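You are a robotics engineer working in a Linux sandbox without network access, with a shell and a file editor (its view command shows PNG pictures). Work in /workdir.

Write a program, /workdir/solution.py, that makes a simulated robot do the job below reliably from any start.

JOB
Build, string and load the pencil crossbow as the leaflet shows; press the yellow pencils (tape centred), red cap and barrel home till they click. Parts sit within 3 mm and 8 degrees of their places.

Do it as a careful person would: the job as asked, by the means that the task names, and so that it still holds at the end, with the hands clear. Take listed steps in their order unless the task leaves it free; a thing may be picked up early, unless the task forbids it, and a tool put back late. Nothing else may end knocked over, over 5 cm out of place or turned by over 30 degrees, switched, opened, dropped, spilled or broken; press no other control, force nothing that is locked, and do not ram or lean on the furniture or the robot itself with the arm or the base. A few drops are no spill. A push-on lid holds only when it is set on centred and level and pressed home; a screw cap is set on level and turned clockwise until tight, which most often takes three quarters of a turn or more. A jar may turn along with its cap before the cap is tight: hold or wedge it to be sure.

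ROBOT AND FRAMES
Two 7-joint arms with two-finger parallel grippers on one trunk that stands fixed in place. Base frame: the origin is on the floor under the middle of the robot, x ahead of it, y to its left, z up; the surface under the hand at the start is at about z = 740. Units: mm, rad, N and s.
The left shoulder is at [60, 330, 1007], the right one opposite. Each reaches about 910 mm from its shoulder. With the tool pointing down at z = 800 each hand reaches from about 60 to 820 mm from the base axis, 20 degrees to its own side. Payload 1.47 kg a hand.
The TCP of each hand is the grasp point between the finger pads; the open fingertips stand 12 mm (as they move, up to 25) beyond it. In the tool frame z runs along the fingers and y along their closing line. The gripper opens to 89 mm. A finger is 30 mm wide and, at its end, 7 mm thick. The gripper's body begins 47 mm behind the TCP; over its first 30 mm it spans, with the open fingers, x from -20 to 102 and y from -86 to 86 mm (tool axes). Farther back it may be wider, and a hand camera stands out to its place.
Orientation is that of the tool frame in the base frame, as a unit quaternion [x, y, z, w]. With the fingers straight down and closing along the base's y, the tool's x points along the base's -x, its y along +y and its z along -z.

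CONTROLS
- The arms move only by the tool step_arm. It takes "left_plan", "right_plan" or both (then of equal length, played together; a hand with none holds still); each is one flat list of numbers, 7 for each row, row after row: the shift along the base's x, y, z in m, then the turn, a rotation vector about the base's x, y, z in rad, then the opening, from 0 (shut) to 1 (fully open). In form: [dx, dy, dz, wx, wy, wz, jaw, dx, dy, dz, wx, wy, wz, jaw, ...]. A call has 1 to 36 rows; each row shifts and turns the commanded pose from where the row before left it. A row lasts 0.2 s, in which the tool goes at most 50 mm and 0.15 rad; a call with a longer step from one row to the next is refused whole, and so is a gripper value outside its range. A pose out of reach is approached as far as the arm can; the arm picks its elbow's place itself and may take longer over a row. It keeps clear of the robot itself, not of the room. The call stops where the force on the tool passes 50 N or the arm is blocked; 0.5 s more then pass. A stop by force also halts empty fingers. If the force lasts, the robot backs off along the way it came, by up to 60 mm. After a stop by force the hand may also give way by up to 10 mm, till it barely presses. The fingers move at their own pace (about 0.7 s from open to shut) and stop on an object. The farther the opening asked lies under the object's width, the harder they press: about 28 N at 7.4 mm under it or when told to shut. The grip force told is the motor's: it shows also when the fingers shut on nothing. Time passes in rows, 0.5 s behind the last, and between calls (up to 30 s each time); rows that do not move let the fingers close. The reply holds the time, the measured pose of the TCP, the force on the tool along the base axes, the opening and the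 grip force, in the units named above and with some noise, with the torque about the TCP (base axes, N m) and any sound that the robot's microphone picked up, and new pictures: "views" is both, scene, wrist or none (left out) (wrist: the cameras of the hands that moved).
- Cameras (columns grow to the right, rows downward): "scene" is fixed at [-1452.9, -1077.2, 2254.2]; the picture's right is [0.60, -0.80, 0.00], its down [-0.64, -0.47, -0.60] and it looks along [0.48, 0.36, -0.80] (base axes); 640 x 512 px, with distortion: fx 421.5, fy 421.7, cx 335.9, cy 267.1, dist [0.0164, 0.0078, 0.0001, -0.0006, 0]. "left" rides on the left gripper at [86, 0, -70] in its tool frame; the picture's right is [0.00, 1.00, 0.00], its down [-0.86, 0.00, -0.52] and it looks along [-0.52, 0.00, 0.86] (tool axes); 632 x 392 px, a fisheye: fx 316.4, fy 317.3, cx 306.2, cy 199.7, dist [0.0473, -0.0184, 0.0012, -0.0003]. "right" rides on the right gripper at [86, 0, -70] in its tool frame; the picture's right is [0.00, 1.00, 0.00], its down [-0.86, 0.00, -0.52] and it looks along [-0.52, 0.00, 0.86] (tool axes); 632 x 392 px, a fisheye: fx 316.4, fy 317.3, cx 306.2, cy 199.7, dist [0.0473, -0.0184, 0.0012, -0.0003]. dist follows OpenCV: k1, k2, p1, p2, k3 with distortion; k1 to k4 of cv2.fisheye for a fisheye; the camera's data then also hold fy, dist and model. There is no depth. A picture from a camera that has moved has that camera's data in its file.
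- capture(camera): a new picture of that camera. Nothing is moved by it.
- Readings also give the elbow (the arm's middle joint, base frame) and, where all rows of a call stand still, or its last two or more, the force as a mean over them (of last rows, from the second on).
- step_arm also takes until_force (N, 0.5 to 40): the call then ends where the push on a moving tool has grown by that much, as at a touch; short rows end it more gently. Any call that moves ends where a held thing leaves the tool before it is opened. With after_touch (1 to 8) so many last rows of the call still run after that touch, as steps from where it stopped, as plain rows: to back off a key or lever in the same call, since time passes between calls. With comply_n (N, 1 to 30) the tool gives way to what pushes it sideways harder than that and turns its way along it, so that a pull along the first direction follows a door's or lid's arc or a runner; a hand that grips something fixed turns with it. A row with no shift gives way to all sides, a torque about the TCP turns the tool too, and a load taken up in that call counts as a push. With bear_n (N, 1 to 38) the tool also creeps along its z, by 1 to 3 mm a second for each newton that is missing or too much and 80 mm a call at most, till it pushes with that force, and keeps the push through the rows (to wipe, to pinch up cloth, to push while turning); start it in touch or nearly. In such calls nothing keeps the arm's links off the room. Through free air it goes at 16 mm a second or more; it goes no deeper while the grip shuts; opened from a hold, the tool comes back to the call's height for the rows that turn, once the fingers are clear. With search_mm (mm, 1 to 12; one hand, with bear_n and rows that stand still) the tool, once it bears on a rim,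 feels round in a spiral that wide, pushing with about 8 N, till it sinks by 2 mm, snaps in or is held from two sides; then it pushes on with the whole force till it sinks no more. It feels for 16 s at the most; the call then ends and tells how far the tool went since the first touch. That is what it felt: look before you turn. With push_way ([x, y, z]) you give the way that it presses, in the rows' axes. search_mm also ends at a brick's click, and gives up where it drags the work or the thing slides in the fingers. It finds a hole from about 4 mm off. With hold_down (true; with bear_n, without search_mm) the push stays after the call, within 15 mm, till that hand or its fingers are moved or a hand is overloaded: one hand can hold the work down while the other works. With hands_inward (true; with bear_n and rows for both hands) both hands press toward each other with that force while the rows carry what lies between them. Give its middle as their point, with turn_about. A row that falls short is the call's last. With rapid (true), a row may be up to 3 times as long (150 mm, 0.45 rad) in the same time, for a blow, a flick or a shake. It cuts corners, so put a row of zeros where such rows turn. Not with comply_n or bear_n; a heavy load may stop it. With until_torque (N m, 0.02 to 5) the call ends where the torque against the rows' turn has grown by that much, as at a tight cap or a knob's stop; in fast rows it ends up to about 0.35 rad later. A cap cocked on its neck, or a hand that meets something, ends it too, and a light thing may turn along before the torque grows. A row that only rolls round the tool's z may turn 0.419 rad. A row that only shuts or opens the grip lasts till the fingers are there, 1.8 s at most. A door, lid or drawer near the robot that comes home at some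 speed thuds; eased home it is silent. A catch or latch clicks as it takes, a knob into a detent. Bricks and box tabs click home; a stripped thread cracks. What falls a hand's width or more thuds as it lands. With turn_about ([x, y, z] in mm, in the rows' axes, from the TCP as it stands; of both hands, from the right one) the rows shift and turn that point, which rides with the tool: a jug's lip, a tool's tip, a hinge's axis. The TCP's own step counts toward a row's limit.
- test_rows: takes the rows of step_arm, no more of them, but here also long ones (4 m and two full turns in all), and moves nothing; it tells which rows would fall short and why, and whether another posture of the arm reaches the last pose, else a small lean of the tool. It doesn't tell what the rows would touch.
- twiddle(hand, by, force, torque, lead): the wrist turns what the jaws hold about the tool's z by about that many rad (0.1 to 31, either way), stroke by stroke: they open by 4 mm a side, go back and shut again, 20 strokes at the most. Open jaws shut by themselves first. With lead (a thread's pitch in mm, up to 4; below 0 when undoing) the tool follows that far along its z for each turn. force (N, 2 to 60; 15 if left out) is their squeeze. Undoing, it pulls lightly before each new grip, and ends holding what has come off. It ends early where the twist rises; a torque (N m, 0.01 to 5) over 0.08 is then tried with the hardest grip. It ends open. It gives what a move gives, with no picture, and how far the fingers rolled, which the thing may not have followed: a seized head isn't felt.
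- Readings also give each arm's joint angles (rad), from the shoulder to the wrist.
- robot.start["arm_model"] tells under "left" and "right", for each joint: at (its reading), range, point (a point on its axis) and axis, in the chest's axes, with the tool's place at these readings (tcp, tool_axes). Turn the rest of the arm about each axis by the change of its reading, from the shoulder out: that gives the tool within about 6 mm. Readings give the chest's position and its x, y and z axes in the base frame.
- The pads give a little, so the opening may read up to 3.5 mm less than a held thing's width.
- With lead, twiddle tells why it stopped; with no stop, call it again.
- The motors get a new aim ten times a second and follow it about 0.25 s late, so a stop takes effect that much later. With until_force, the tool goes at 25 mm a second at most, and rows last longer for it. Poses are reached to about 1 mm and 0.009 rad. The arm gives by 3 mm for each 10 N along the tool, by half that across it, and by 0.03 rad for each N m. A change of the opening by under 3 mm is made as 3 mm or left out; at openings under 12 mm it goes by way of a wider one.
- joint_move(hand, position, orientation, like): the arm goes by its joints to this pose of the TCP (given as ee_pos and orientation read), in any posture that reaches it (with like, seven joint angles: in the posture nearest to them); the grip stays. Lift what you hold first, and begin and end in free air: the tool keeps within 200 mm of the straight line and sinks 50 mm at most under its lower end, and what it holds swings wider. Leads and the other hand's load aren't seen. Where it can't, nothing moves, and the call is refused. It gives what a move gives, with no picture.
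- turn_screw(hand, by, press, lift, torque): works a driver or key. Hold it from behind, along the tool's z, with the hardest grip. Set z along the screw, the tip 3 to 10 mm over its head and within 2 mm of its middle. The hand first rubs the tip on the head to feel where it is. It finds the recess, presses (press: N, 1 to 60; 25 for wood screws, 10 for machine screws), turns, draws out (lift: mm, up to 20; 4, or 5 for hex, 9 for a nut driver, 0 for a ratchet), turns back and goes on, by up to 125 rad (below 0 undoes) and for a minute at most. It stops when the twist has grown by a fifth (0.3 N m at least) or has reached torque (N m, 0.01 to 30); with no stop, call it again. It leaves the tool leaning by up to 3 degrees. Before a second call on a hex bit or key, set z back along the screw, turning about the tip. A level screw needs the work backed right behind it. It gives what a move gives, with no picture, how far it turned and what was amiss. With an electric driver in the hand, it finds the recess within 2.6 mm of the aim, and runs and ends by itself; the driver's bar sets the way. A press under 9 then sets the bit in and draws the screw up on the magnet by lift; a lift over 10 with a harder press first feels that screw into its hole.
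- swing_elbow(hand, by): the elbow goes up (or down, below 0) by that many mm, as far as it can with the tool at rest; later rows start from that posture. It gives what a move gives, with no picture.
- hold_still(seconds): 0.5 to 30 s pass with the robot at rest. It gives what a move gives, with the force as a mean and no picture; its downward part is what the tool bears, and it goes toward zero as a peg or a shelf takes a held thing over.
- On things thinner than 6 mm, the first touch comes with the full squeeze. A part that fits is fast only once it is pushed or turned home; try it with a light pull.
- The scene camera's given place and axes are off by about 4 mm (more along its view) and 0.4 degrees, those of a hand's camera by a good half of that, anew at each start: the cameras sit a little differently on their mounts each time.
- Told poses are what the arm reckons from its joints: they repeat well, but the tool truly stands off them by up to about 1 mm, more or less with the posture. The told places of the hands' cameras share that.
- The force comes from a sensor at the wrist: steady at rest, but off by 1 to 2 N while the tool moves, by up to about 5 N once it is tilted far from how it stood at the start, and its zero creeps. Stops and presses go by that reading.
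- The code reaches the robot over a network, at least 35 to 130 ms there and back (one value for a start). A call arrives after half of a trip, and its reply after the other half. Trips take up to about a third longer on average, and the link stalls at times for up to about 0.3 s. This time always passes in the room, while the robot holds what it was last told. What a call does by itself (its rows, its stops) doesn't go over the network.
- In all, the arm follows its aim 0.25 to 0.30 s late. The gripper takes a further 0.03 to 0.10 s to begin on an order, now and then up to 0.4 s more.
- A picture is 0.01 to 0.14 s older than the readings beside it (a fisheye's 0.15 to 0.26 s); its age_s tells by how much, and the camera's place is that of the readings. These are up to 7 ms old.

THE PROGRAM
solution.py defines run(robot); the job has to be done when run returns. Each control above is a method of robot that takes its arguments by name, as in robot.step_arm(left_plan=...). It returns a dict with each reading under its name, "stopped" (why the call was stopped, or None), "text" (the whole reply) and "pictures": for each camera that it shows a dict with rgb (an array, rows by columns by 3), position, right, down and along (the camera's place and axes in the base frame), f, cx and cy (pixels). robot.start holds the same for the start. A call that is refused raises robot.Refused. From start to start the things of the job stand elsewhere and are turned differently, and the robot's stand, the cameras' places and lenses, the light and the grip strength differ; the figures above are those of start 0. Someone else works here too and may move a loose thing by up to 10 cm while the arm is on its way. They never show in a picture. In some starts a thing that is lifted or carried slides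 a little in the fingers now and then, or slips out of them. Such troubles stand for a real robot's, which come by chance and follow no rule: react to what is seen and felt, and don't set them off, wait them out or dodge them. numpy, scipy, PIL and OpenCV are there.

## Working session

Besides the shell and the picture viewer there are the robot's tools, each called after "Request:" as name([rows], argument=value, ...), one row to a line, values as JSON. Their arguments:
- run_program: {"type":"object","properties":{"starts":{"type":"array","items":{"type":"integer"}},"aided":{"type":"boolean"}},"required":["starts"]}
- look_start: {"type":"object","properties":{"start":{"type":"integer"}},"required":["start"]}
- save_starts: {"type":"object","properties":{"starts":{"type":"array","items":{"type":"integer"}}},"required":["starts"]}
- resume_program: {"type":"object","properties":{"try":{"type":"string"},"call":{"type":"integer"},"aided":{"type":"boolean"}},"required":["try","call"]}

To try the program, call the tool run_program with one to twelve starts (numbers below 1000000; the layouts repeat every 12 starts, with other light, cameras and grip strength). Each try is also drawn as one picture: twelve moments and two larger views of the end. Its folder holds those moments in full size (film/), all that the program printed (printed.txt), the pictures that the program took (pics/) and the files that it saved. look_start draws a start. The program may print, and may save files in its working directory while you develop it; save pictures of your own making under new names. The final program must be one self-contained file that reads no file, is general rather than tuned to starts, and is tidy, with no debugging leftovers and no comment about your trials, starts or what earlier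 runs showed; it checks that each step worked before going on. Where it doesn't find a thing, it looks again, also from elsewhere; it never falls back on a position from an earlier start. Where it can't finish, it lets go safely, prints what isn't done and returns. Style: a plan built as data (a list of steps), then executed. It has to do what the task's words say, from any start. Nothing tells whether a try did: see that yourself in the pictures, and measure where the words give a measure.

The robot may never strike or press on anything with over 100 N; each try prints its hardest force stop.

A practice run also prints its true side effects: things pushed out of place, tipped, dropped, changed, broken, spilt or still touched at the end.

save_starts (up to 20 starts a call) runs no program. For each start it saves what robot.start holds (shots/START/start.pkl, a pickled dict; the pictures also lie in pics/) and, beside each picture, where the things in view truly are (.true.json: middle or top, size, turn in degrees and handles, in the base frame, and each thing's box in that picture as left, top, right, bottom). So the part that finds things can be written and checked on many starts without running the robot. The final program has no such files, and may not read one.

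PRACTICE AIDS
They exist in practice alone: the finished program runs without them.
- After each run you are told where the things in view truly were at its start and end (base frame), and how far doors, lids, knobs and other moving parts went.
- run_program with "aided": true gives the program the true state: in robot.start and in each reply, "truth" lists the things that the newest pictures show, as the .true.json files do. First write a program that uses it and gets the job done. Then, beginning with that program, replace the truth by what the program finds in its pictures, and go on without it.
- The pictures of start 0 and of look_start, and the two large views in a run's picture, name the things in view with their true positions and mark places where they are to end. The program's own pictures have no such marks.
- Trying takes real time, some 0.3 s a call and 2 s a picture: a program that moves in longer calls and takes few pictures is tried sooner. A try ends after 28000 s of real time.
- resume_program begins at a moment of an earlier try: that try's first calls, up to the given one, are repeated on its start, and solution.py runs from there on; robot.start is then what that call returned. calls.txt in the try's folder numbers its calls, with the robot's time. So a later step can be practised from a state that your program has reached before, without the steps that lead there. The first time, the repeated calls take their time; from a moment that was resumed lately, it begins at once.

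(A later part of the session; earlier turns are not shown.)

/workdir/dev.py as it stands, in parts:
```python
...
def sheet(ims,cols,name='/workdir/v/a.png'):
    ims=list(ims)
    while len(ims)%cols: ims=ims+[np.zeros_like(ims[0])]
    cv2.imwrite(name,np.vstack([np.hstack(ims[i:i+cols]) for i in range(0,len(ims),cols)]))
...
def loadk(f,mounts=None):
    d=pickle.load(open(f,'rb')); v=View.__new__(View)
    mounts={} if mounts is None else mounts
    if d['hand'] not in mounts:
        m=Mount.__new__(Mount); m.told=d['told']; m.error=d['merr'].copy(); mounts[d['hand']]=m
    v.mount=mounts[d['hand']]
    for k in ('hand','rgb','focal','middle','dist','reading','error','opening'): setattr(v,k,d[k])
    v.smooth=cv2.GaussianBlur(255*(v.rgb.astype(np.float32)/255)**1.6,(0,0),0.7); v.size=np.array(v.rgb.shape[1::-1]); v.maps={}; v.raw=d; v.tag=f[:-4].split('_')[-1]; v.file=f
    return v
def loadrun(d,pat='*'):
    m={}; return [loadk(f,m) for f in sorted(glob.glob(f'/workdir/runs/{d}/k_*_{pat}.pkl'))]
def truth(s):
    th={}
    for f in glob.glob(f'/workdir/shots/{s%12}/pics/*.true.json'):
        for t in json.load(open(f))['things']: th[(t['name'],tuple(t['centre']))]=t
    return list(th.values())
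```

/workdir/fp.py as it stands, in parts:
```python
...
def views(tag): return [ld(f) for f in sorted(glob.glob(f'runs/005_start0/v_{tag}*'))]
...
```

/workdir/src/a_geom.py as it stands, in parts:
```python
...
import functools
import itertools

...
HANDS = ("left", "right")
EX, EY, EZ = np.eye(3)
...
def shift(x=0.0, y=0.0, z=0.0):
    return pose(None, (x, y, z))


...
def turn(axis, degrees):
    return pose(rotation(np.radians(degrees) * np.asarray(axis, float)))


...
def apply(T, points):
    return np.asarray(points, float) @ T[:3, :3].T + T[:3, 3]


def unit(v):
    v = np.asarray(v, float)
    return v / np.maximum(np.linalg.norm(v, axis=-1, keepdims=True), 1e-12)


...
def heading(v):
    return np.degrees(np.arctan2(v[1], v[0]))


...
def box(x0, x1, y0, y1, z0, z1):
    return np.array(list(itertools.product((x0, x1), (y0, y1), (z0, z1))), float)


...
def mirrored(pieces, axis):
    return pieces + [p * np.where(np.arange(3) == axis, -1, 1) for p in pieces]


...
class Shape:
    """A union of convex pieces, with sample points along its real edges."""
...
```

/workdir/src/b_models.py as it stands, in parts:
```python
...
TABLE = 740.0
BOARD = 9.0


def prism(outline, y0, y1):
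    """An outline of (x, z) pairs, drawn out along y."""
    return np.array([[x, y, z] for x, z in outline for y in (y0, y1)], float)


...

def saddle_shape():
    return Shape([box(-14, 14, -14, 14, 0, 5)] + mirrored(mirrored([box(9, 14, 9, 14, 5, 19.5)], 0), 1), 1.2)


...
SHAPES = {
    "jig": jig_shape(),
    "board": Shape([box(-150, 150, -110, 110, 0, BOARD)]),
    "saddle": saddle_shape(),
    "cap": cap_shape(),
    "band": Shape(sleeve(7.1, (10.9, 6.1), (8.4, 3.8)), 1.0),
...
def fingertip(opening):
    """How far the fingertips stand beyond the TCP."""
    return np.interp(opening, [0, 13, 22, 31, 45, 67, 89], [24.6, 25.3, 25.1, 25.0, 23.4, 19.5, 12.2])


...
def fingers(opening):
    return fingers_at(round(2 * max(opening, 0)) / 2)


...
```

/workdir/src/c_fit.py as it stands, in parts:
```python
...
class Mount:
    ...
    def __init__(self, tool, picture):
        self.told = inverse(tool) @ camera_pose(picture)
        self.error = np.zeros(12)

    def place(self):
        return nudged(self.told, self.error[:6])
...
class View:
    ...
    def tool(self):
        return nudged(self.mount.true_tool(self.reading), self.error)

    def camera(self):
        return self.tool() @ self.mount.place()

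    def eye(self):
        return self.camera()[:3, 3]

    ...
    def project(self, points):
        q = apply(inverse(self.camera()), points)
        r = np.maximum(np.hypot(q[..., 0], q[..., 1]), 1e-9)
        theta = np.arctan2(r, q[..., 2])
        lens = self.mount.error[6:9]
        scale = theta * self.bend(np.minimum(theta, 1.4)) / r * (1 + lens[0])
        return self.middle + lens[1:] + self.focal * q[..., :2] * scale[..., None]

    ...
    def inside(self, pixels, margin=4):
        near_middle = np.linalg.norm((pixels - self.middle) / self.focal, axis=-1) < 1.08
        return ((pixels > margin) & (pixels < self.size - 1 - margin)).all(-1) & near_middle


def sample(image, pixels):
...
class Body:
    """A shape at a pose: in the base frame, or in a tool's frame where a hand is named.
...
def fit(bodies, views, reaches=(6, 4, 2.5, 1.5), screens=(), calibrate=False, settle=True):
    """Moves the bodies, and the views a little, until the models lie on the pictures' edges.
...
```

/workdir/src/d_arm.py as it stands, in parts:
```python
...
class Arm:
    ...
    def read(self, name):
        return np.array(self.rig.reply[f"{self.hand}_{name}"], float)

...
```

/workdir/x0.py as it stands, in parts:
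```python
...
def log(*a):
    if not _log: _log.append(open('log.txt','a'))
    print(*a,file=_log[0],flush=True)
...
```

View /workdir/v/a.png

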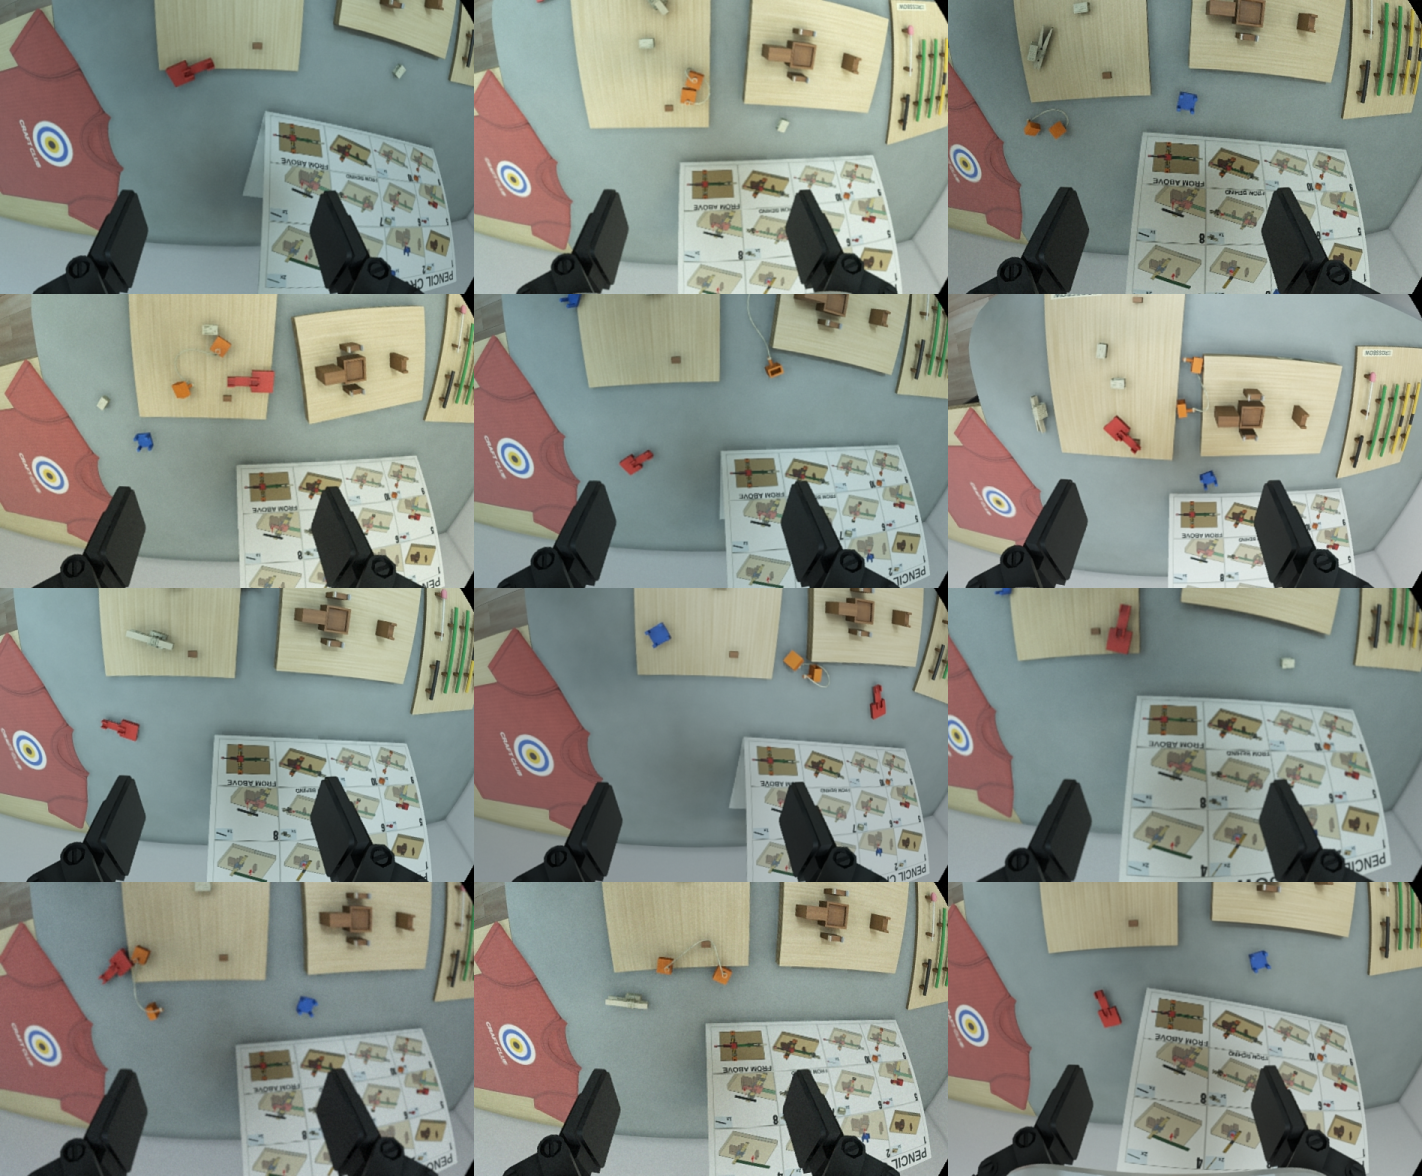

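```bash
cd /workdir && git init -q 2>/dev/null; mv src/d_arm.py src/e_arm.py && python - <<'E'
s=open('src/b_models.py').read()
s=s.replace('''def saddle_shape():''','''def board_shape(rests):
    """A board with rests on it, each given as x, y, half width and height."""
    return Shape([box(-110, 110, -150, 150, 0, BOARD)] +
                 [box(x - half, x + half, y - 3.2, y + 3.2, BOARD, top) for x, y, half, top in rests])


def saddle_shape():''')
s=s.replace('''    "board": Shape([box(-150, 150, -110, 110, 0, BOARD)]),
''','''    "rack": board_shape(RACK_RESTS),
    "tray": board_shape(TRAY_RESTS),
    "leaflet": Shape([prism([(0, 0), (147, 264), (294, 0)], -211.3, 211.3)]),
''')
s=s.replace('''BOARD = 9.0
''','''BOARD = 9.0
RACK_RESTS = [(x, y, 7.5, 23.3) for x in (-80, -40, 0, 40) for y in (-40, 60)] + [
    (80, 45, 7.5, 23.7), (80, 95, 7.5, 23.7), (80, -94.4, 9.3, 23.1), (80, -20, 5, 26.5)]
TRAY_RESTS = [(-43, -121.5, 6.5, 19.4), (-43, 121.5, 6.5, 19.4)]
''')
open('src/b_models.py','w').write(s)
s=open('src/c_fit.py').read()
s=s.replace('''        self.error = np.zeros(12)
''','''        self.error = np.zeros(12)
        self.wood = np.array([0.03, -0.25])
''')
open('src/c_fit.py','w').write(s)
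s=open('dev.py').read()
s=s.replace("m.error=d['merr'].copy();","m.error=d['merr'].copy(); m.wood=d.get('wood',np.array([.03,-.25]));")
open('dev.py','w').write(s)
E
cat > src/d_find.py <<'E'
# ---------------------------------------------------------------- colours

# Colours are logs of red and blue over green, counted from those of the wooden boards.
HUES = {"green": (-0.73, -0.31), "blue": (-0.57, 0.76), "orange": (0.43, -0.57), "pink": (0.32, 0.25),
        "yellow": (0.08, -0.68), "red": (0.84, 0.11)}
BROWN = (0.19, -0.12)


def chroma(view):
    if "chroma" not in view.maps:
        logs = np.log(cv2.GaussianBlur(view.rgb.astype(np.float32), (0, 0), 0.8) + 4)
        view.maps["chroma"] = np.dstack([logs[..., 0] - logs[..., 1], logs[..., 2] - logs[..., 1], logs.mean(2)])
    return view.maps["chroma"]


def learn_wood(views):
    """Finds the colour that the boards have in the pictures of one camera."""
    pixels = np.vstack([chroma(v)[::3, ::3].reshape(-1, 3) for v in views])
    pixels, mount = pixels[pixels[:, 2] > np.percentile(pixels[:, 2], 60), :2], views[0].mount
    for width in (0.07, 0.06, 0.05, 0.04, 0.03, 0.03, 0.03):
        weight = np.exp(-0.5 * (((pixels - mount.wood) / width) ** 2).sum(1))
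        mount.wood = weight @ pixels / weight.sum()


def ramp(x, low, high):
    return np.clip((x - low) / (high - low), 0, 1)


def relief(view):
    """How each pixel's colour and brightness differ from those around it."""
    if "relief" not in view.maps:
        around = cv2.medianBlur(cv2.GaussianBlur(view.rgb, (0, 0), 0.8), 61)
        logs = np.log(around.astype(np.float32) + 4)
        view.maps["relief"] = chroma(view) - np.dstack([logs[..., 0] - logs[..., 1], logs[..., 2] - logs[..., 1], logs.mean(2)])
    return view.maps["relief"]


def colour_map(view, colour):
    """How much each pixel looks like the colour, from 0 to 1."""
    if colour not in view.maps:
        tint, light = chroma(view)[..., :2] - view.mount.wood, chroma(view)[..., 2]
        if colour in HUES:
            size, way = np.linalg.norm(HUES[colour]), unit(HUES[colour])
            along, across = tint @ way, tint @ [-way[1], way[0]]
            like = ramp(along / size, 0.3, 0.6) * np.exp(-(across / (0.06 + 0.25 * np.abs(along))) ** 2)
        elif colour == "wood":
            like = np.exp(-0.5 * (tint ** 2).sum(2) / 0.055 ** 2)
        elif colour == "brown":
            like = np.exp(-0.5 * ((tint - BROWN) ** 2).sum(2) / 0.09 ** 2) * ramp(-relief(view)[..., 2], 0, 0.2)
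        elif colour == "black":
            like = ramp(-relief(view)[..., 2], 0.4, 0.8) * ramp(tint @ unit(BROWN), 0.15, 0.05)
        elif colour == "print":
            fine = light - cv2.GaussianBlur(light, (0, 0), 3)
            like = ramp(cv2.GaussianBlur(np.abs(fine), (0, 0), 4), 0.015, 0.04)
        else:
            stands_out = np.linalg.norm(relief(view) * [2, 2, 1], axis=2)
            like = ramp(stands_out, 0.07, 0.18) * ramp(np.linalg.norm(tint - [-0.05, 0.05], axis=2), 0.2, 0.13)
        view.maps[colour] = like.astype(np.float32)
    return view.maps[colour]


def silhouette(view, shape, T):
    mask = np.zeros(view.rgb.shape[:2], np.uint8)
    for piece in shape.pieces:
        points = (piece[:, None] + piece) / 2
        pixels = np.clip(view.project(apply(T, points.reshape(-1, 3))), -2000, 2000)
        cv2.fillConvexPoly(mask, cv2.convexHull(np.round(8 * pixels).astype(np.int32)), 1, shift=3)
    return mask


def unhidden(view):
    """1 where the hand doesn't stand in its camera's way."""
    if "unhidden" not in view.maps:
        reach = view.opening / 2 + np.array([0, 12, 0, 45])
        outline = [(y, z) for y, z in zip(reach, fingertip(view.opening) - np.array([0, 0, 60, 60]))]
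        pieces = mirrored([np.array([[x, y, z] for y, z in outline for x in (-18, 18)])], 1)
        mask = silhouette(view, types.SimpleNamespace(pieces=pieces), view.tool())
        view.maps["unhidden"] = 1 - cv2.dilate(mask, np.ones((9, 9))).astype(np.float32)
    return view.maps["unhidden"]


# ---------------------------------------------------------------- searching the table

CELL = 3.0
AREA = (150, 960, -560, 700)


def atlas(views, colour, height, area):
    """A colour's likeness on a level plane over the table, as a mean over the views; 0.25 where none shows it."""
    x, y = np.meshgrid(np.arange(*area[:2], CELL), np.arange(*area[2:], CELL), indexing="ij")
    points = np.dstack([x, y, np.full(x.shape, TABLE + height)])
    total, weights = np.full(x.shape, 0.25e-3), np.full(x.shape, 1e-3)
    for view in views:
        pixels, to_eye = view.project(points), view.eye() - points
        weight = view.inside(pixels) * sample(unhidden(view), pixels) * unit(to_eye)[..., 2] ** 3
        total += weight * sample(colour_map(view, colour), pixels)
        weights += weight
    return (total / weights).astype(np.float32)


def match(views, probes, yaws, area=AREA, count=4, spacing=20.0):
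    """The places and yaws on the table at which a pattern fits best, as (score, pose).

    Each probe is a colour, a height, points (x, y) and a weight: below 0 where the colour should be lacking.
    """
    margin = int(max(np.linalg.norm(p[2], axis=1).max() for p in probes) / CELL) + 2
    maps = {}
    for colour, height, _, _ in probes:
        if (colour, height) not in maps:
            maps[colour, height] = np.pad(atlas(views, colour, height, area), margin, constant_values=0.25)
    rows, columns = np.array(next(iter(maps.values())).shape) - 2 * margin
    best, best_yaw = np.full((rows, columns), -9, np.float32), np.zeros((rows, columns))
    for yaw in yaws:
        score = np.zeros_like(best)
        for colour, height, points, weight in probes:
            part = np.zeros_like(best)
            for i, j in margin + np.round(np.array(points) @ turn(EZ, yaw)[:2, :2].T / CELL).astype(int):
                part += maps[colour, height][i:i + rows, j:j + columns]
            score += part * (weight / len(points))
        best_yaw[score > best] = yaw
        best = np.maximum(best, score)
    found = []
    for _ in range(count):
        i, j = np.unravel_index(best.argmax(), best.shape)
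        found.append((float(best[i, j]), shift(area[0] + CELL * i, area[2] + CELL * j, TABLE) @ turn(EZ, best_yaw[i, j])))
        cv2.circle(best, (int(j), int(i)), int(spacing / CELL), -9, -1)
    return found


def rim(x0, x1, y0, y1, inset, count=8):
    corners = np.array([(x0 + inset, y0 + inset), (x1 - inset, y0 + inset), (x1 - inset, y1 - inset), (x0 + inset, y1 - inset)])
    return np.vstack([np.linspace(a, b, count, endpoint=False) for a, b in zip(corners, np.roll(corners, -1, 0))])


def wooden(height, *limits):
    return [("wood", height, rim(*limits, 6), 1), ("wood", height, rim(*limits, -9), -1)]


def lattice(xs, ys):
    return np.array(list(itertools.product(xs, ys)), float)


PATTERNS = {
    "jig": wooden(26, -165, 75, -87.5, 87.5) + [
        ("brown", 58, [(32, 0), (48, 0), (-14, 0), (0, 14), (0, -14), (0, 34), (0, -34), (-86, 6), (-86, -6)], 1)],
    "rack": wooden(BOARD, -110, 110, -150, 150) + [("brown", 19, [(x + s * 6, y) for x, y, _, _ in RACK_RESTS for s in (-1, 1)], 1)],
    "tray": wooden(BOARD, -110, 110, -150, 150) + [("brown", 19, [r[:2] for r in TRAY_RESTS], 0.3)],
    "leaflet": [("print", z, lattice([z * 147 / 264], np.linspace(-190, 190, 12)), 0.33) for z in (20, 70, 120)] + [
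        ("print", z, lattice([z * 147 / 264], [-240, 240]), -0.1) for z in (20, 70, 120)] + [
        ("print", 0, lattice([-22], np.linspace(-190, 190, 12)), -0.7)],
}


def find_furniture(kind, views, taken=()):
    """The best fitting pose of the jig, a board or the leaflet, away from those already taken."""
    shape, fits = SHAPES[kind], []
    for _, T in match(views, PATTERNS[kind], range(0, 360, 3), count=4, spacing=100):
        if all(np.linalg.norm(apply(T, shape.centre) - apply(b.T, b.shape.centre)) > 150 for b in taken):
            fits.append(fit([Body(shape, T, ON_TABLE)], views, (12, 8, 5, 3, 2), screens=taken, settle=False))
            if fits[-1].score > 0.4:
                break
    return max(fits, key=lambda b: b.score, default=None)


ON_TABLE = (30, 30, 0.01, 1e-4, 1e-4, 0.2)
E
sed -i 's/^import itertools$/import itertools\nimport types/' src/a_geom.py
cat >> dev.py <<'E'
def load008(s):
    vs=loadrun(f'008_start{s}')
    for h in HANDS: learn_wood([v for v in vs if v.hand==h and v.tag=='survey'])
    return vs
def tpose(t): return shift(*t['centre'])@turn(EZ,t['yaw'] or 0)
E
cat > t.py <<'E'
from dev import *
ims=[]
for s in range(12):
    vs=[v for v in load008(s) if v.tag=='survey']; T={t['name']:t for t in truth(s)}
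    t0=time.time(); taken=[]
    for k in ('jig','rack','tray','leaflet'):
        b=find_furniture(k,vs,taken); taken.append(b)
        print(s,k,apply(b.T,b.shape.centre*[1,1,0])[:2],round(heading(b.T[:3,0]),1),round(b.score,2),int(b.support),{'jig':T['crossbow jig'],'tray':T['clip board']}.get(k,{}).get('centre'),round(time.time()-t0,1))
    if s in(0,5):
        v=vs[6]; ims+=[v.rgb[:,:,::-1]]+[cv2.cvtColor((255*colour_map(v,c)*(.5+.5*unhidden(v))+40*(1-unhidden(v))).astype(np.uint8),cv2.COLOR_GRAY2BGR) for c in('wood','brown','print','pale','black')]
sheet([cv2.resize(i,None,fx=.75,fy=.75,interpolation=cv2.INTER_AREA) for i in ims],3)
E
python t.py
```

```text
0 jig [389.83 183.14] -94.5 0.37 4136 [391.0, 184.0, 774.0] 1.2
0 rack [372.94 455.88] -88.4 0.38 2614 None 1.9
0 tray [ 400.58 -104.75] -90.0 0.43 1473 [400.0, -103.0, 750.0] 2.4
0 leaflet [800.25 140.25] -9.9 0.49 762 None 3.1
1 jig [515.97  83.42] -91.0 0.52 7606 [515.0, 84.0, 774.0] 0.9
1 rack [508.25 365.61] -74.4 0.54 4999 None 1.5
1 tray [ 501.11 -201.3 ] -89.9 0.46 1445 [500.0, -203.0, 750.0] 2.0
1 leaflet [865.39  64.27] 4.6 0.29 647 None 2.8
2 jig [467.18  41.39] -92.7 0.42 6399 [472.0, 41.0, 774.0] 0.8
2 rack [470.63 307.49] -82.5 0.5 4596 None 1.4
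2 tray [ 444.29 -253.15] -89.5 0.4 1286 [450.0, -253.0, 750.0] 1.8
2 leaflet [829.35  42.9 ] -4.9 0.37 682 None 2.6
3 jig [529.52 127.6 ] -75.7 0.51 7519 [531.0, 130.0, 774.0] 0.8
3 rack [483.2  418.18] -88.1 0.52 4096 None 1.4
3 tray [ 492.68 -144.71] -91.6 0.45 1400 [493.0, -142.0, 750.0] 1.9
3 leaflet [881.09 134.99] 0.1 0.35 659 None 2.7
4 jig [442.83 133.77] -94.4 0.36 6101 [445.0, 134.0, 774.0] 1.3
4 rack [424.33 396.7 ] -87.4 0.49 3674 None 1.9
4 tray [ 431.07 -185.19] -89.2 0.48 1282 [433.0, -182.0, 750.0] 2.4
4 leaflet [836.91 151.37] 0.3 0.2 719 None 3.2
5 jig [621.    60.01] -88.9 0.39 7849 [622.0, 65.0, 774.0] 1.6
5 rack [620.16 355.49] -79.9 0.37 5872 None 2.4
5 tray [ 573.83 -210.35] -94.0 0.48 1670 [575.0, -204.0, 750.0] 2.9
5 leaflet [251.22 404.79] -179.3 0.21 242 None 3.6
6 jig [482.9   93.23] -91.2 0.46 7271 [482.0, 93.0, 774.0] 0.8
6 rack [475.67 365.72] -82.4 0.46 4569 None 1.5
6 tray [ 429.72 -194.6 ] -92.9 0.59 1267 [431.0, -193.0, 750.0] 1.9
6 leaflet [845.49  81.62] -5.5 0.31 707 None 2.7
7 jig [442.12 187.61] -85.2 0.41 6009 [444.0, 185.0, 774.0] 0.8
7 rack [435.88 477.75] -96.3 0.5 3277 None 1.4
7 tray [432.17 -93.84] -91.8 0.35 1503 [424.0, -91.0, 750.0] 1.9
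7 leaflet [843.57 176.01] -4.6 0.27 733 None 2.7
8 jig [393.8   36.75] -96.4 0.59 4121 [394.0, 36.0, 774.0] 0.7
8 rack [382.57 326.48] -85.3 0.59 3560 None 1.3
8 tray [ 389.63 -262.8 ] -91.5 0.46 1129 [391.0, -261.0, 750.0] 1.7
8 leaflet [767.38  45.1 ] -0.8 0.22 720 None 2.6
9 jig [476.7  128.89] -82.4 0.62 7173 [481.0, 129.0, 774.0] 0.8
9 rack [454.14 424.33] -81.9 0.53 3919 None 1.4
9 tray [ 446.15 -153.14] -90.0 0.55 1410 [450.0, -153.0, 750.0] 1.8
9 leaflet [842.07 143.61] 5.1 0.25 654 None 2.6
10 jig [476.64 132.14] -87.9 0.44 7123 [476.0, 135.0, 774.0] 0.8
10 rack [469.06 422.74] -77.4 0.38 4040 None 1.5
10 tray [ 429.64 -145.86] -87.4 0.42 1435 [429.0, -144.0, 750.0] 2.0
10 leaflet [811.77 131.2 ] 2.9 0.29 732 None 2.7Traceback (most recent call last):
  File "/workdir/t.py", line 8, in <module>
    print(s,k,apply(b.T,b.shape.centre*[1,1,0])[:2],round(heading(b.T[:3,0]),1),round(b.score,2),int(b.support),{'jig':T['crossbow jig'],'tray':T['clip board']}.get(k,{}).get('centre'),round(time.time()-t0,1))
                                                                                                                                                ~^^^^^^^^^^^^^^
KeyError: 'clip board'
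```

View /workdir/v/a.png

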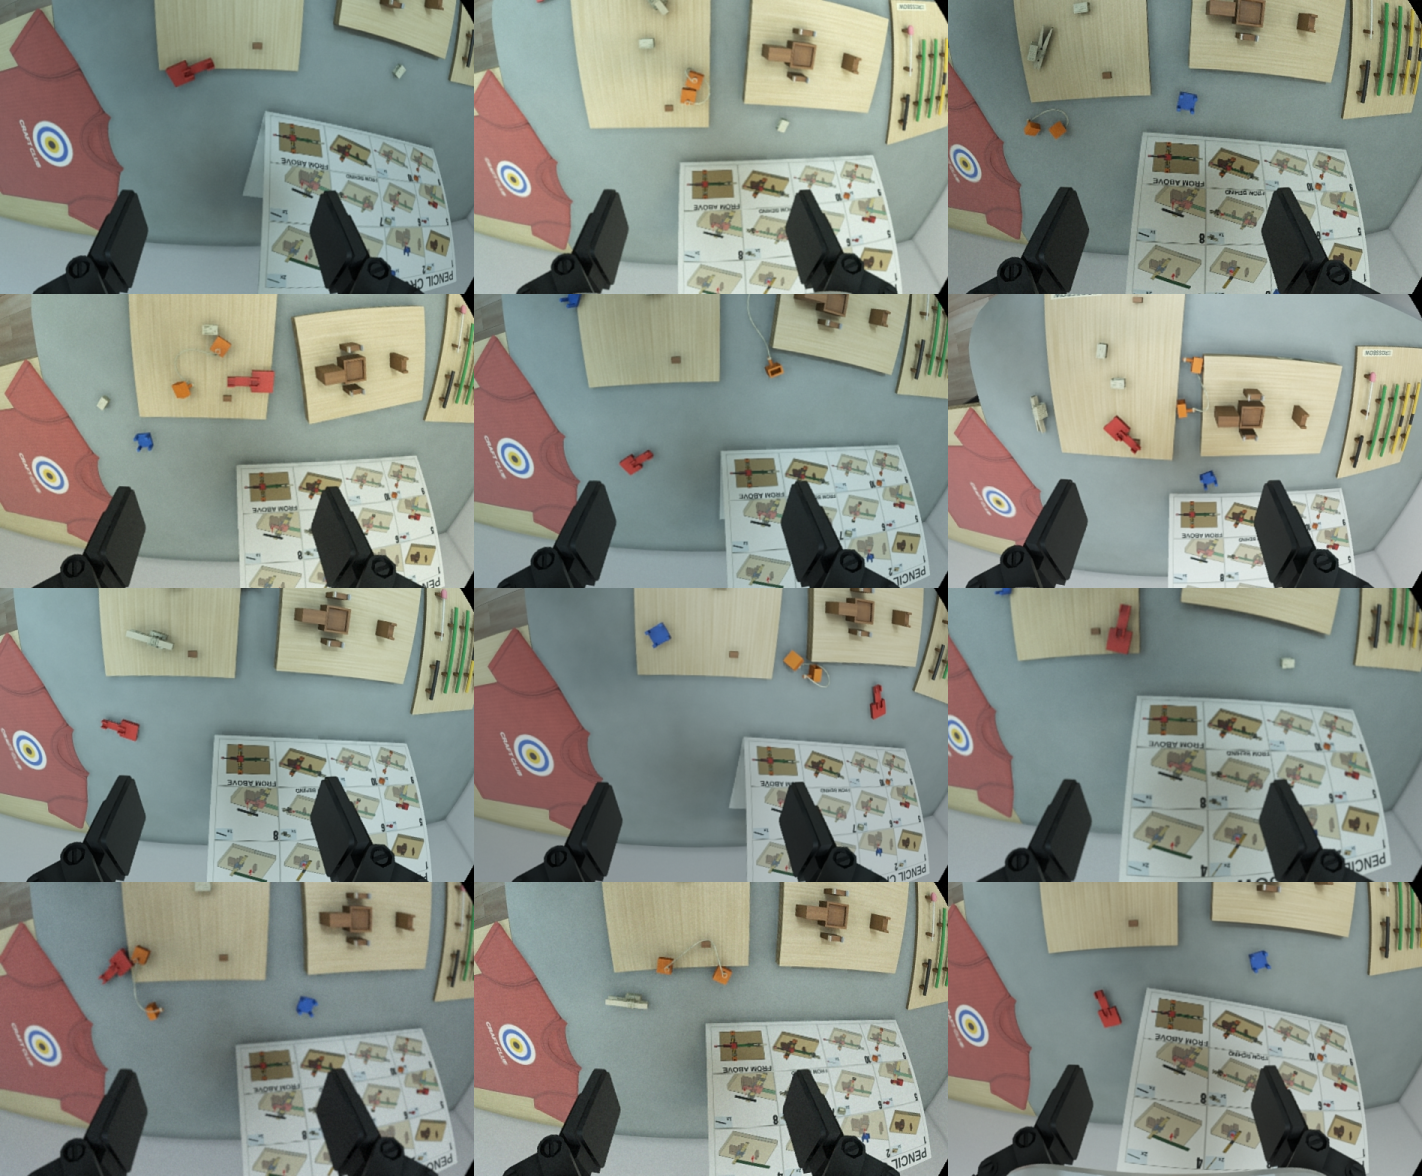

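```bash
cd /workdir && cat > t.py <<'E'
from dev import *
ims=[]
for s in range(12):
    al=load008(s); vs=[v for v in al if v.tag=='survey']; T={t['name']:t for t in truth(s)}
    t0=time.time(); taken=[]
    m=match(vs,PATTERNS['jig'],range(0,360,3),spacing=60); J=Body(SHAPES['jig'],m[0][1],ON_TABLE)
    fit([J],vs,(12,8,5,3),settle=False)
    jv=[v for v in al if v.tag=='jig']
    F=[Body(fingers(89),np.eye(4),hand=h,colour='black') for h in HANDS]
    fit([J]+F,jv,(10,6,4,2.5,1.5),calibrate=True)
    print(s,'jig',[round(x[0],2) for x in m],round(J.score,2),[round(f.score,2) for f in F],apply(J.T,[-45,0,0])[:2],T['crossbow jig']['centre'],round(time.time()-t0,1))
    taken=[J]
    for k in ('rack','tray','leaflet'):
        m=match(vs,PATTERNS[k],range(0,360,3),spacing=60)
        ok=[x for x in m if all(np.linalg.norm(apply(x[1],SHAPES[k].centre)-apply(b.T,b.shape.centre))>150 for b in taken)]
        b=fit([Body(SHAPES[k],ok[0][1],ON_TABLE)],vs,(12,8,5,3,2),screens=taken,settle=False); taken.append(b)
        print('   ',k,[round(x[0],2) for x in m],[round(x[0],2) for x in ok],ok[0][1][:2,3],b.T[:2,3],round(heading(b.T[:3,0]),1),round(b.score,2),int(b.support),T.get('clip board',{}).get('centre') if k=='tray' else '',round(time.time()-t0,1))
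    pickle.dump(dict(T=[b.T for b in taken],err={v.hand:v.mount.error for v in vs}),open(f'v/cal{s}.pkl','wb'))
    if s in(0,5):
        v=vs[6]; ims+=[v.rgb[:,:,::-1]]+[cv2.cvtColor((215*colour_map(v,c)*(.5+.5*unhidden(v))+40*(1-unhidden(v))).astype(np.uint8),cv2.COLOR_GRAY2BGR) for c in('wood','brown','print','pale','black')]
sheet([cv2.resize(i,None,fx=.75,fy=.75,interpolation=cv2.INTER_AREA) for i in ims],3)
E
python t.py
```

```text
0 jig [1.41, 1.05, 0.58, 0.5] 0.8 [np.float64(0.53), np.float64(0.42)] [391.5  183.91] [391.0, 184.0, 774.0] 1.2
    rack [0.98, 0.76, 0.46, 0.44] [0.98, 0.76, 0.44] [375. 457.] [374.43 456.82] -88.3 0.55 2680  1.7
    tray [0.86, 0.74, 0.51, 0.4] [0.86, 0.51] [ 399. -104.] [ 400.75 -104.34] -90.0 0.45 1481 [400.0, -103.0, 750.0] 2.1
    leaflet [0.92, 0.83, 0.71, 0.65] [0.92, 0.83, 0.71, 0.65] [639. 181.] [644.03 175.57] -10.4 0.18 808  2.7
1 jig [1.43, 0.96, 0.5, 0.5] 0.72 [np.float64(0.67), np.float64(0.31)] [516.09  84.16] [515.0, 84.0, 774.0] 1.2
    rack [0.97, 0.84, 0.55, 0.42] [0.97, 0.84, 0.55, 0.42] [510. 370.] [507.7  367.66] -74.3 0.51 5082  1.8
    tray [0.95, 0.73, 0.55, 0.51] [0.95, 0.55, 0.51] [ 498. -200.] [ 499.67 -204.14] -90.1 0.53 1431 [500.0, -203.0, 750.0] 2.1
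    leaflet [0.93, 0.77, 0.67, 0.58] [0.93, 0.77, 0.67, 0.58] [702.  40.] [716.49  53.86] 5.5 0.31 655  2.7
2 jig [1.31, 1.01, 0.57, 0.48] 0.6 [np.float64(0.63), np.float64(0.27)] [468.71  40.83] [472.0, 41.0, 774.0] 1.2
    rack [1.07, 0.9, 0.46, 0.45] [1.07, 0.9, 0.46, 0.45] [474. 307.] [472.44 308.46] -82.2 0.42 4546  1.7
    tray [1.02, 0.87, 0.51, 0.41] [1.02, 0.51, 0.41] [ 444. -254.] [ 448.65 -254.63] -89.7 0.49 1292 [450.0, -253.0, 750.0] 2.2
    leaflet [0.93, 0.78, 0.72, 0.62] [0.93, 0.78, 0.72, 0.62] [675.  61.] [689.46  55.01] -5.0 0.41 683  2.8
3 jig [1.55, 1.04, 0.54, 0.53] 0.8 [np.float64(0.48), np.float64(0.68)] [530.8  129.81] [531.0, 130.0, 774.0] 1.2
    rack [0.95, 0.82, 0.47, 0.46] [0.95, 0.82, 0.47, 0.46] [480. 421.] [482.38 420.81] -87.9 0.56 4110  1.8
    tray [0.95, 0.8, 0.51, 0.46] [0.95, 0.51, 0.46] [ 492. -143.] [ 492.79 -143.03] -91.5 0.51 1404 [493.0, -142.0, 750.0] 2.2
    leaflet [0.95, 0.8, 0.71, 0.62] [0.95, 0.8, 0.71, 0.62] [717. 139.] [735.69 136.46] 0.9 0.33 651  2.8
4 jig [1.25, 0.94, 0.58, 0.56] 0.63 [np.float64(0.54), np.float64(0.32)] [444.86 133.79] [445.0, 134.0, 774.0] 1.2
    rack [0.95, 0.85, 0.47, 0.46] [0.95, 0.85, 0.46] [426. 397.] [426.05 395.46] -87.6 0.49 3766  1.7
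    tray [0.98, 0.8, 0.44, 0.41] [0.98, 0.44] [ 429. -182.] [ 432.85 -182.69] -89.0 0.52 1304 [433.0, -182.0, 750.0] 2.1
    leaflet [0.97, 0.81, 0.72, 0.6] [0.97, 0.81, 0.72, 0.6] [687. 154.] [699.45 147.11] 2.5 0.37 728  2.7
5 jig [1.51, 1.05, 0.56, 0.49] 0.66 [np.float64(0.42), np.float64(0.21)] [622.89  62.12] [622.0, 65.0, 774.0] 1.3
    rack [0.94, 0.84, 0.47, 0.44] [0.94, 0.84, 0.47] [624. 355.] [625.01 355.64] -80.1 0.45 5912  1.8
    tray [0.95, 0.72, 0.47, 0.43] [0.95, 0.47, 0.43] [ 573. -209.] [ 575.49 -207.6 ] -94.1 0.45 1676 [575.0, -204.0, 750.0] 2.2
    leaflet [0.81, 0.79, 0.78, 0.78] [0.81, 0.79, 0.78, 0.78] [402. 358.] [401.73 357.92] -177.5 0.12 243  2.8
6 jig [1.36, 1.04, 0.52, 0.5] 0.82 [np.float64(0.37), np.float64(0.66)] [483.26  92.69] [482.0, 93.0, 774.0] 1.2
    rack [1.07, 0.84, 0.51, 0.44] [1.07, 0.84, 0.51] [477. 364.] [477.03 364.85] -82.7 0.52 4598  1.8
    tray [1.0, 0.85, 0.49, 0.43] [1.0, 0.49, 0.43] [ 426. -194.] [ 431.57 -194.12] -92.8 0.46 1286 [431.0, -193.0, 750.0] 2.2
    leaflet [0.95, 0.81, 0.73, 0.62] [0.95, 0.81, 0.73, 0.62] [687. 103.] [699.06  97.45] -5.9 0.31 722  2.7
7 jig [1.13, 0.88, 0.49, 0.49] 0.53 [np.float64(0.41), np.float64(0.33)] [442.95 186.19] [444.0, 185.0, 774.0] 1.2
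    rack [0.94, 0.86, 0.44, 0.44] [0.94, 0.86, 0.44, 0.44] [438. 475.] [439.04 475.37] -96.6 0.56 3465  1.7
    tray [0.97, 0.78, 0.45, 0.42] [0.97, 0.45, 0.42] [423. -92.] [424.44 -91.64] -91.7 0.45 1514 [424.0, -91.0, 750.0] 2.1
    leaflet [0.9, 0.83, 0.72, 0.61] [0.9, 0.83, 0.72, 0.61] [690. 196.] [702.78 192.08] -5.7 0.31 734  2.6
8 jig [1.53, 1.1, 0.55, 0.52] 0.78 [np.float64(0.22), np.float64(0.47)] [394.77  36.18] [394.0, 36.0, 774.0] 1.1
    rack [1.1, 0.82, 0.52, 0.48] [1.1, 0.82, 0.48] [384. 325.] [383.19 325.4 ] -85.0 0.52 3557  1.6
    tray [0.89, 0.87, 0.43, 0.43] [0.89, 0.43] [ 390. -260.] [ 391.11 -263.29] -91.3 0.39 1131 [391.0, -261.0, 750.0] 2.0
    leaflet [0.93, 0.77, 0.72, 0.6] [0.93, 0.77, 0.72, 0.6] [609.  55.] [619.09  46.42] -1.6 0.4 732  2.7
9 jig [1.38, 1.06, 0.56, 0.54] 0.78 [np.float64(0.6), np.float64(0.22)] [480.5  129.28] [481.0, 129.0, 774.0] 1.3
    rack [1.03, 0.91, 0.44, 0.44] [1.03, 0.91, 0.44, 0.44] [459. 424.] [458.55 425.21] -81.9 0.53 3929  1.8
    tray [1.02, 0.83, 0.55, 0.43] [1.02, 0.55, 0.43] [ 447. -152.] [ 450.52 -153.69] -90.0 0.48 1405 [450.0, -153.0, 750.0] 2.2
    leaflet [0.92, 0.79, 0.68, 0.61] [0.92, 0.79, 0.68, 0.61] [693. 133.] [712.48 132.07] 5.1 0.25 695  2.8
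10 jig [1.28, 1.0, 0.55, 0.49] 0.79 [np.float64(0.2), np.float64(0.64)] [476.85 134.09] [476.0, 135.0, 774.0] 1.2
    rack [1.0, 0.76, 0.46, 0.44] [1.0, 0.76, 0.46, 0.44] [471. 427.] [469.14 425.61] -77.8 0.5 4089  1.8
    tray [0.88, 0.75, 0.47, 0.43] [0.88, 0.47, 0.43] [ 426. -146.] [ 429.55 -145.32] -87.4 0.52 1466 [429.0, -144.0, 750.0] 2.2
    leaflet [0.93, 0.8, 0.65, 0.6] [0.93, 0.8, 0.65, 0.6] [657. 130.] [668.05 130.07] 2.0 0.2 753  2.8
11 jig [1.3, 1.0, 0.53, 0.51] 0.61 [np.float64(0.64), np.float64(0.19)] [416.48  70.04] [415.0, 72.0, 774.0] 1.2
    rack [1.12, 0.76, 0.49, 0.48] [1.12, 0.76, 0.48] [399. 352.] [399.27 351.18] -76.0 0.5 3816  1.8
    tray [0.88, 0.86, 0.46, 0.41] [0.88, 0.46] [ 390. -209.] [ 392.45 -210.75] -89.5 0.46 1175 None 2.2
    leaflet [0.91, 0.72, 0.69, 0.62] [0.91, 0.72, 0.69, 0.62] [636.  70.] [645.36  62.41] -9.2 0.28 731  2.8
```

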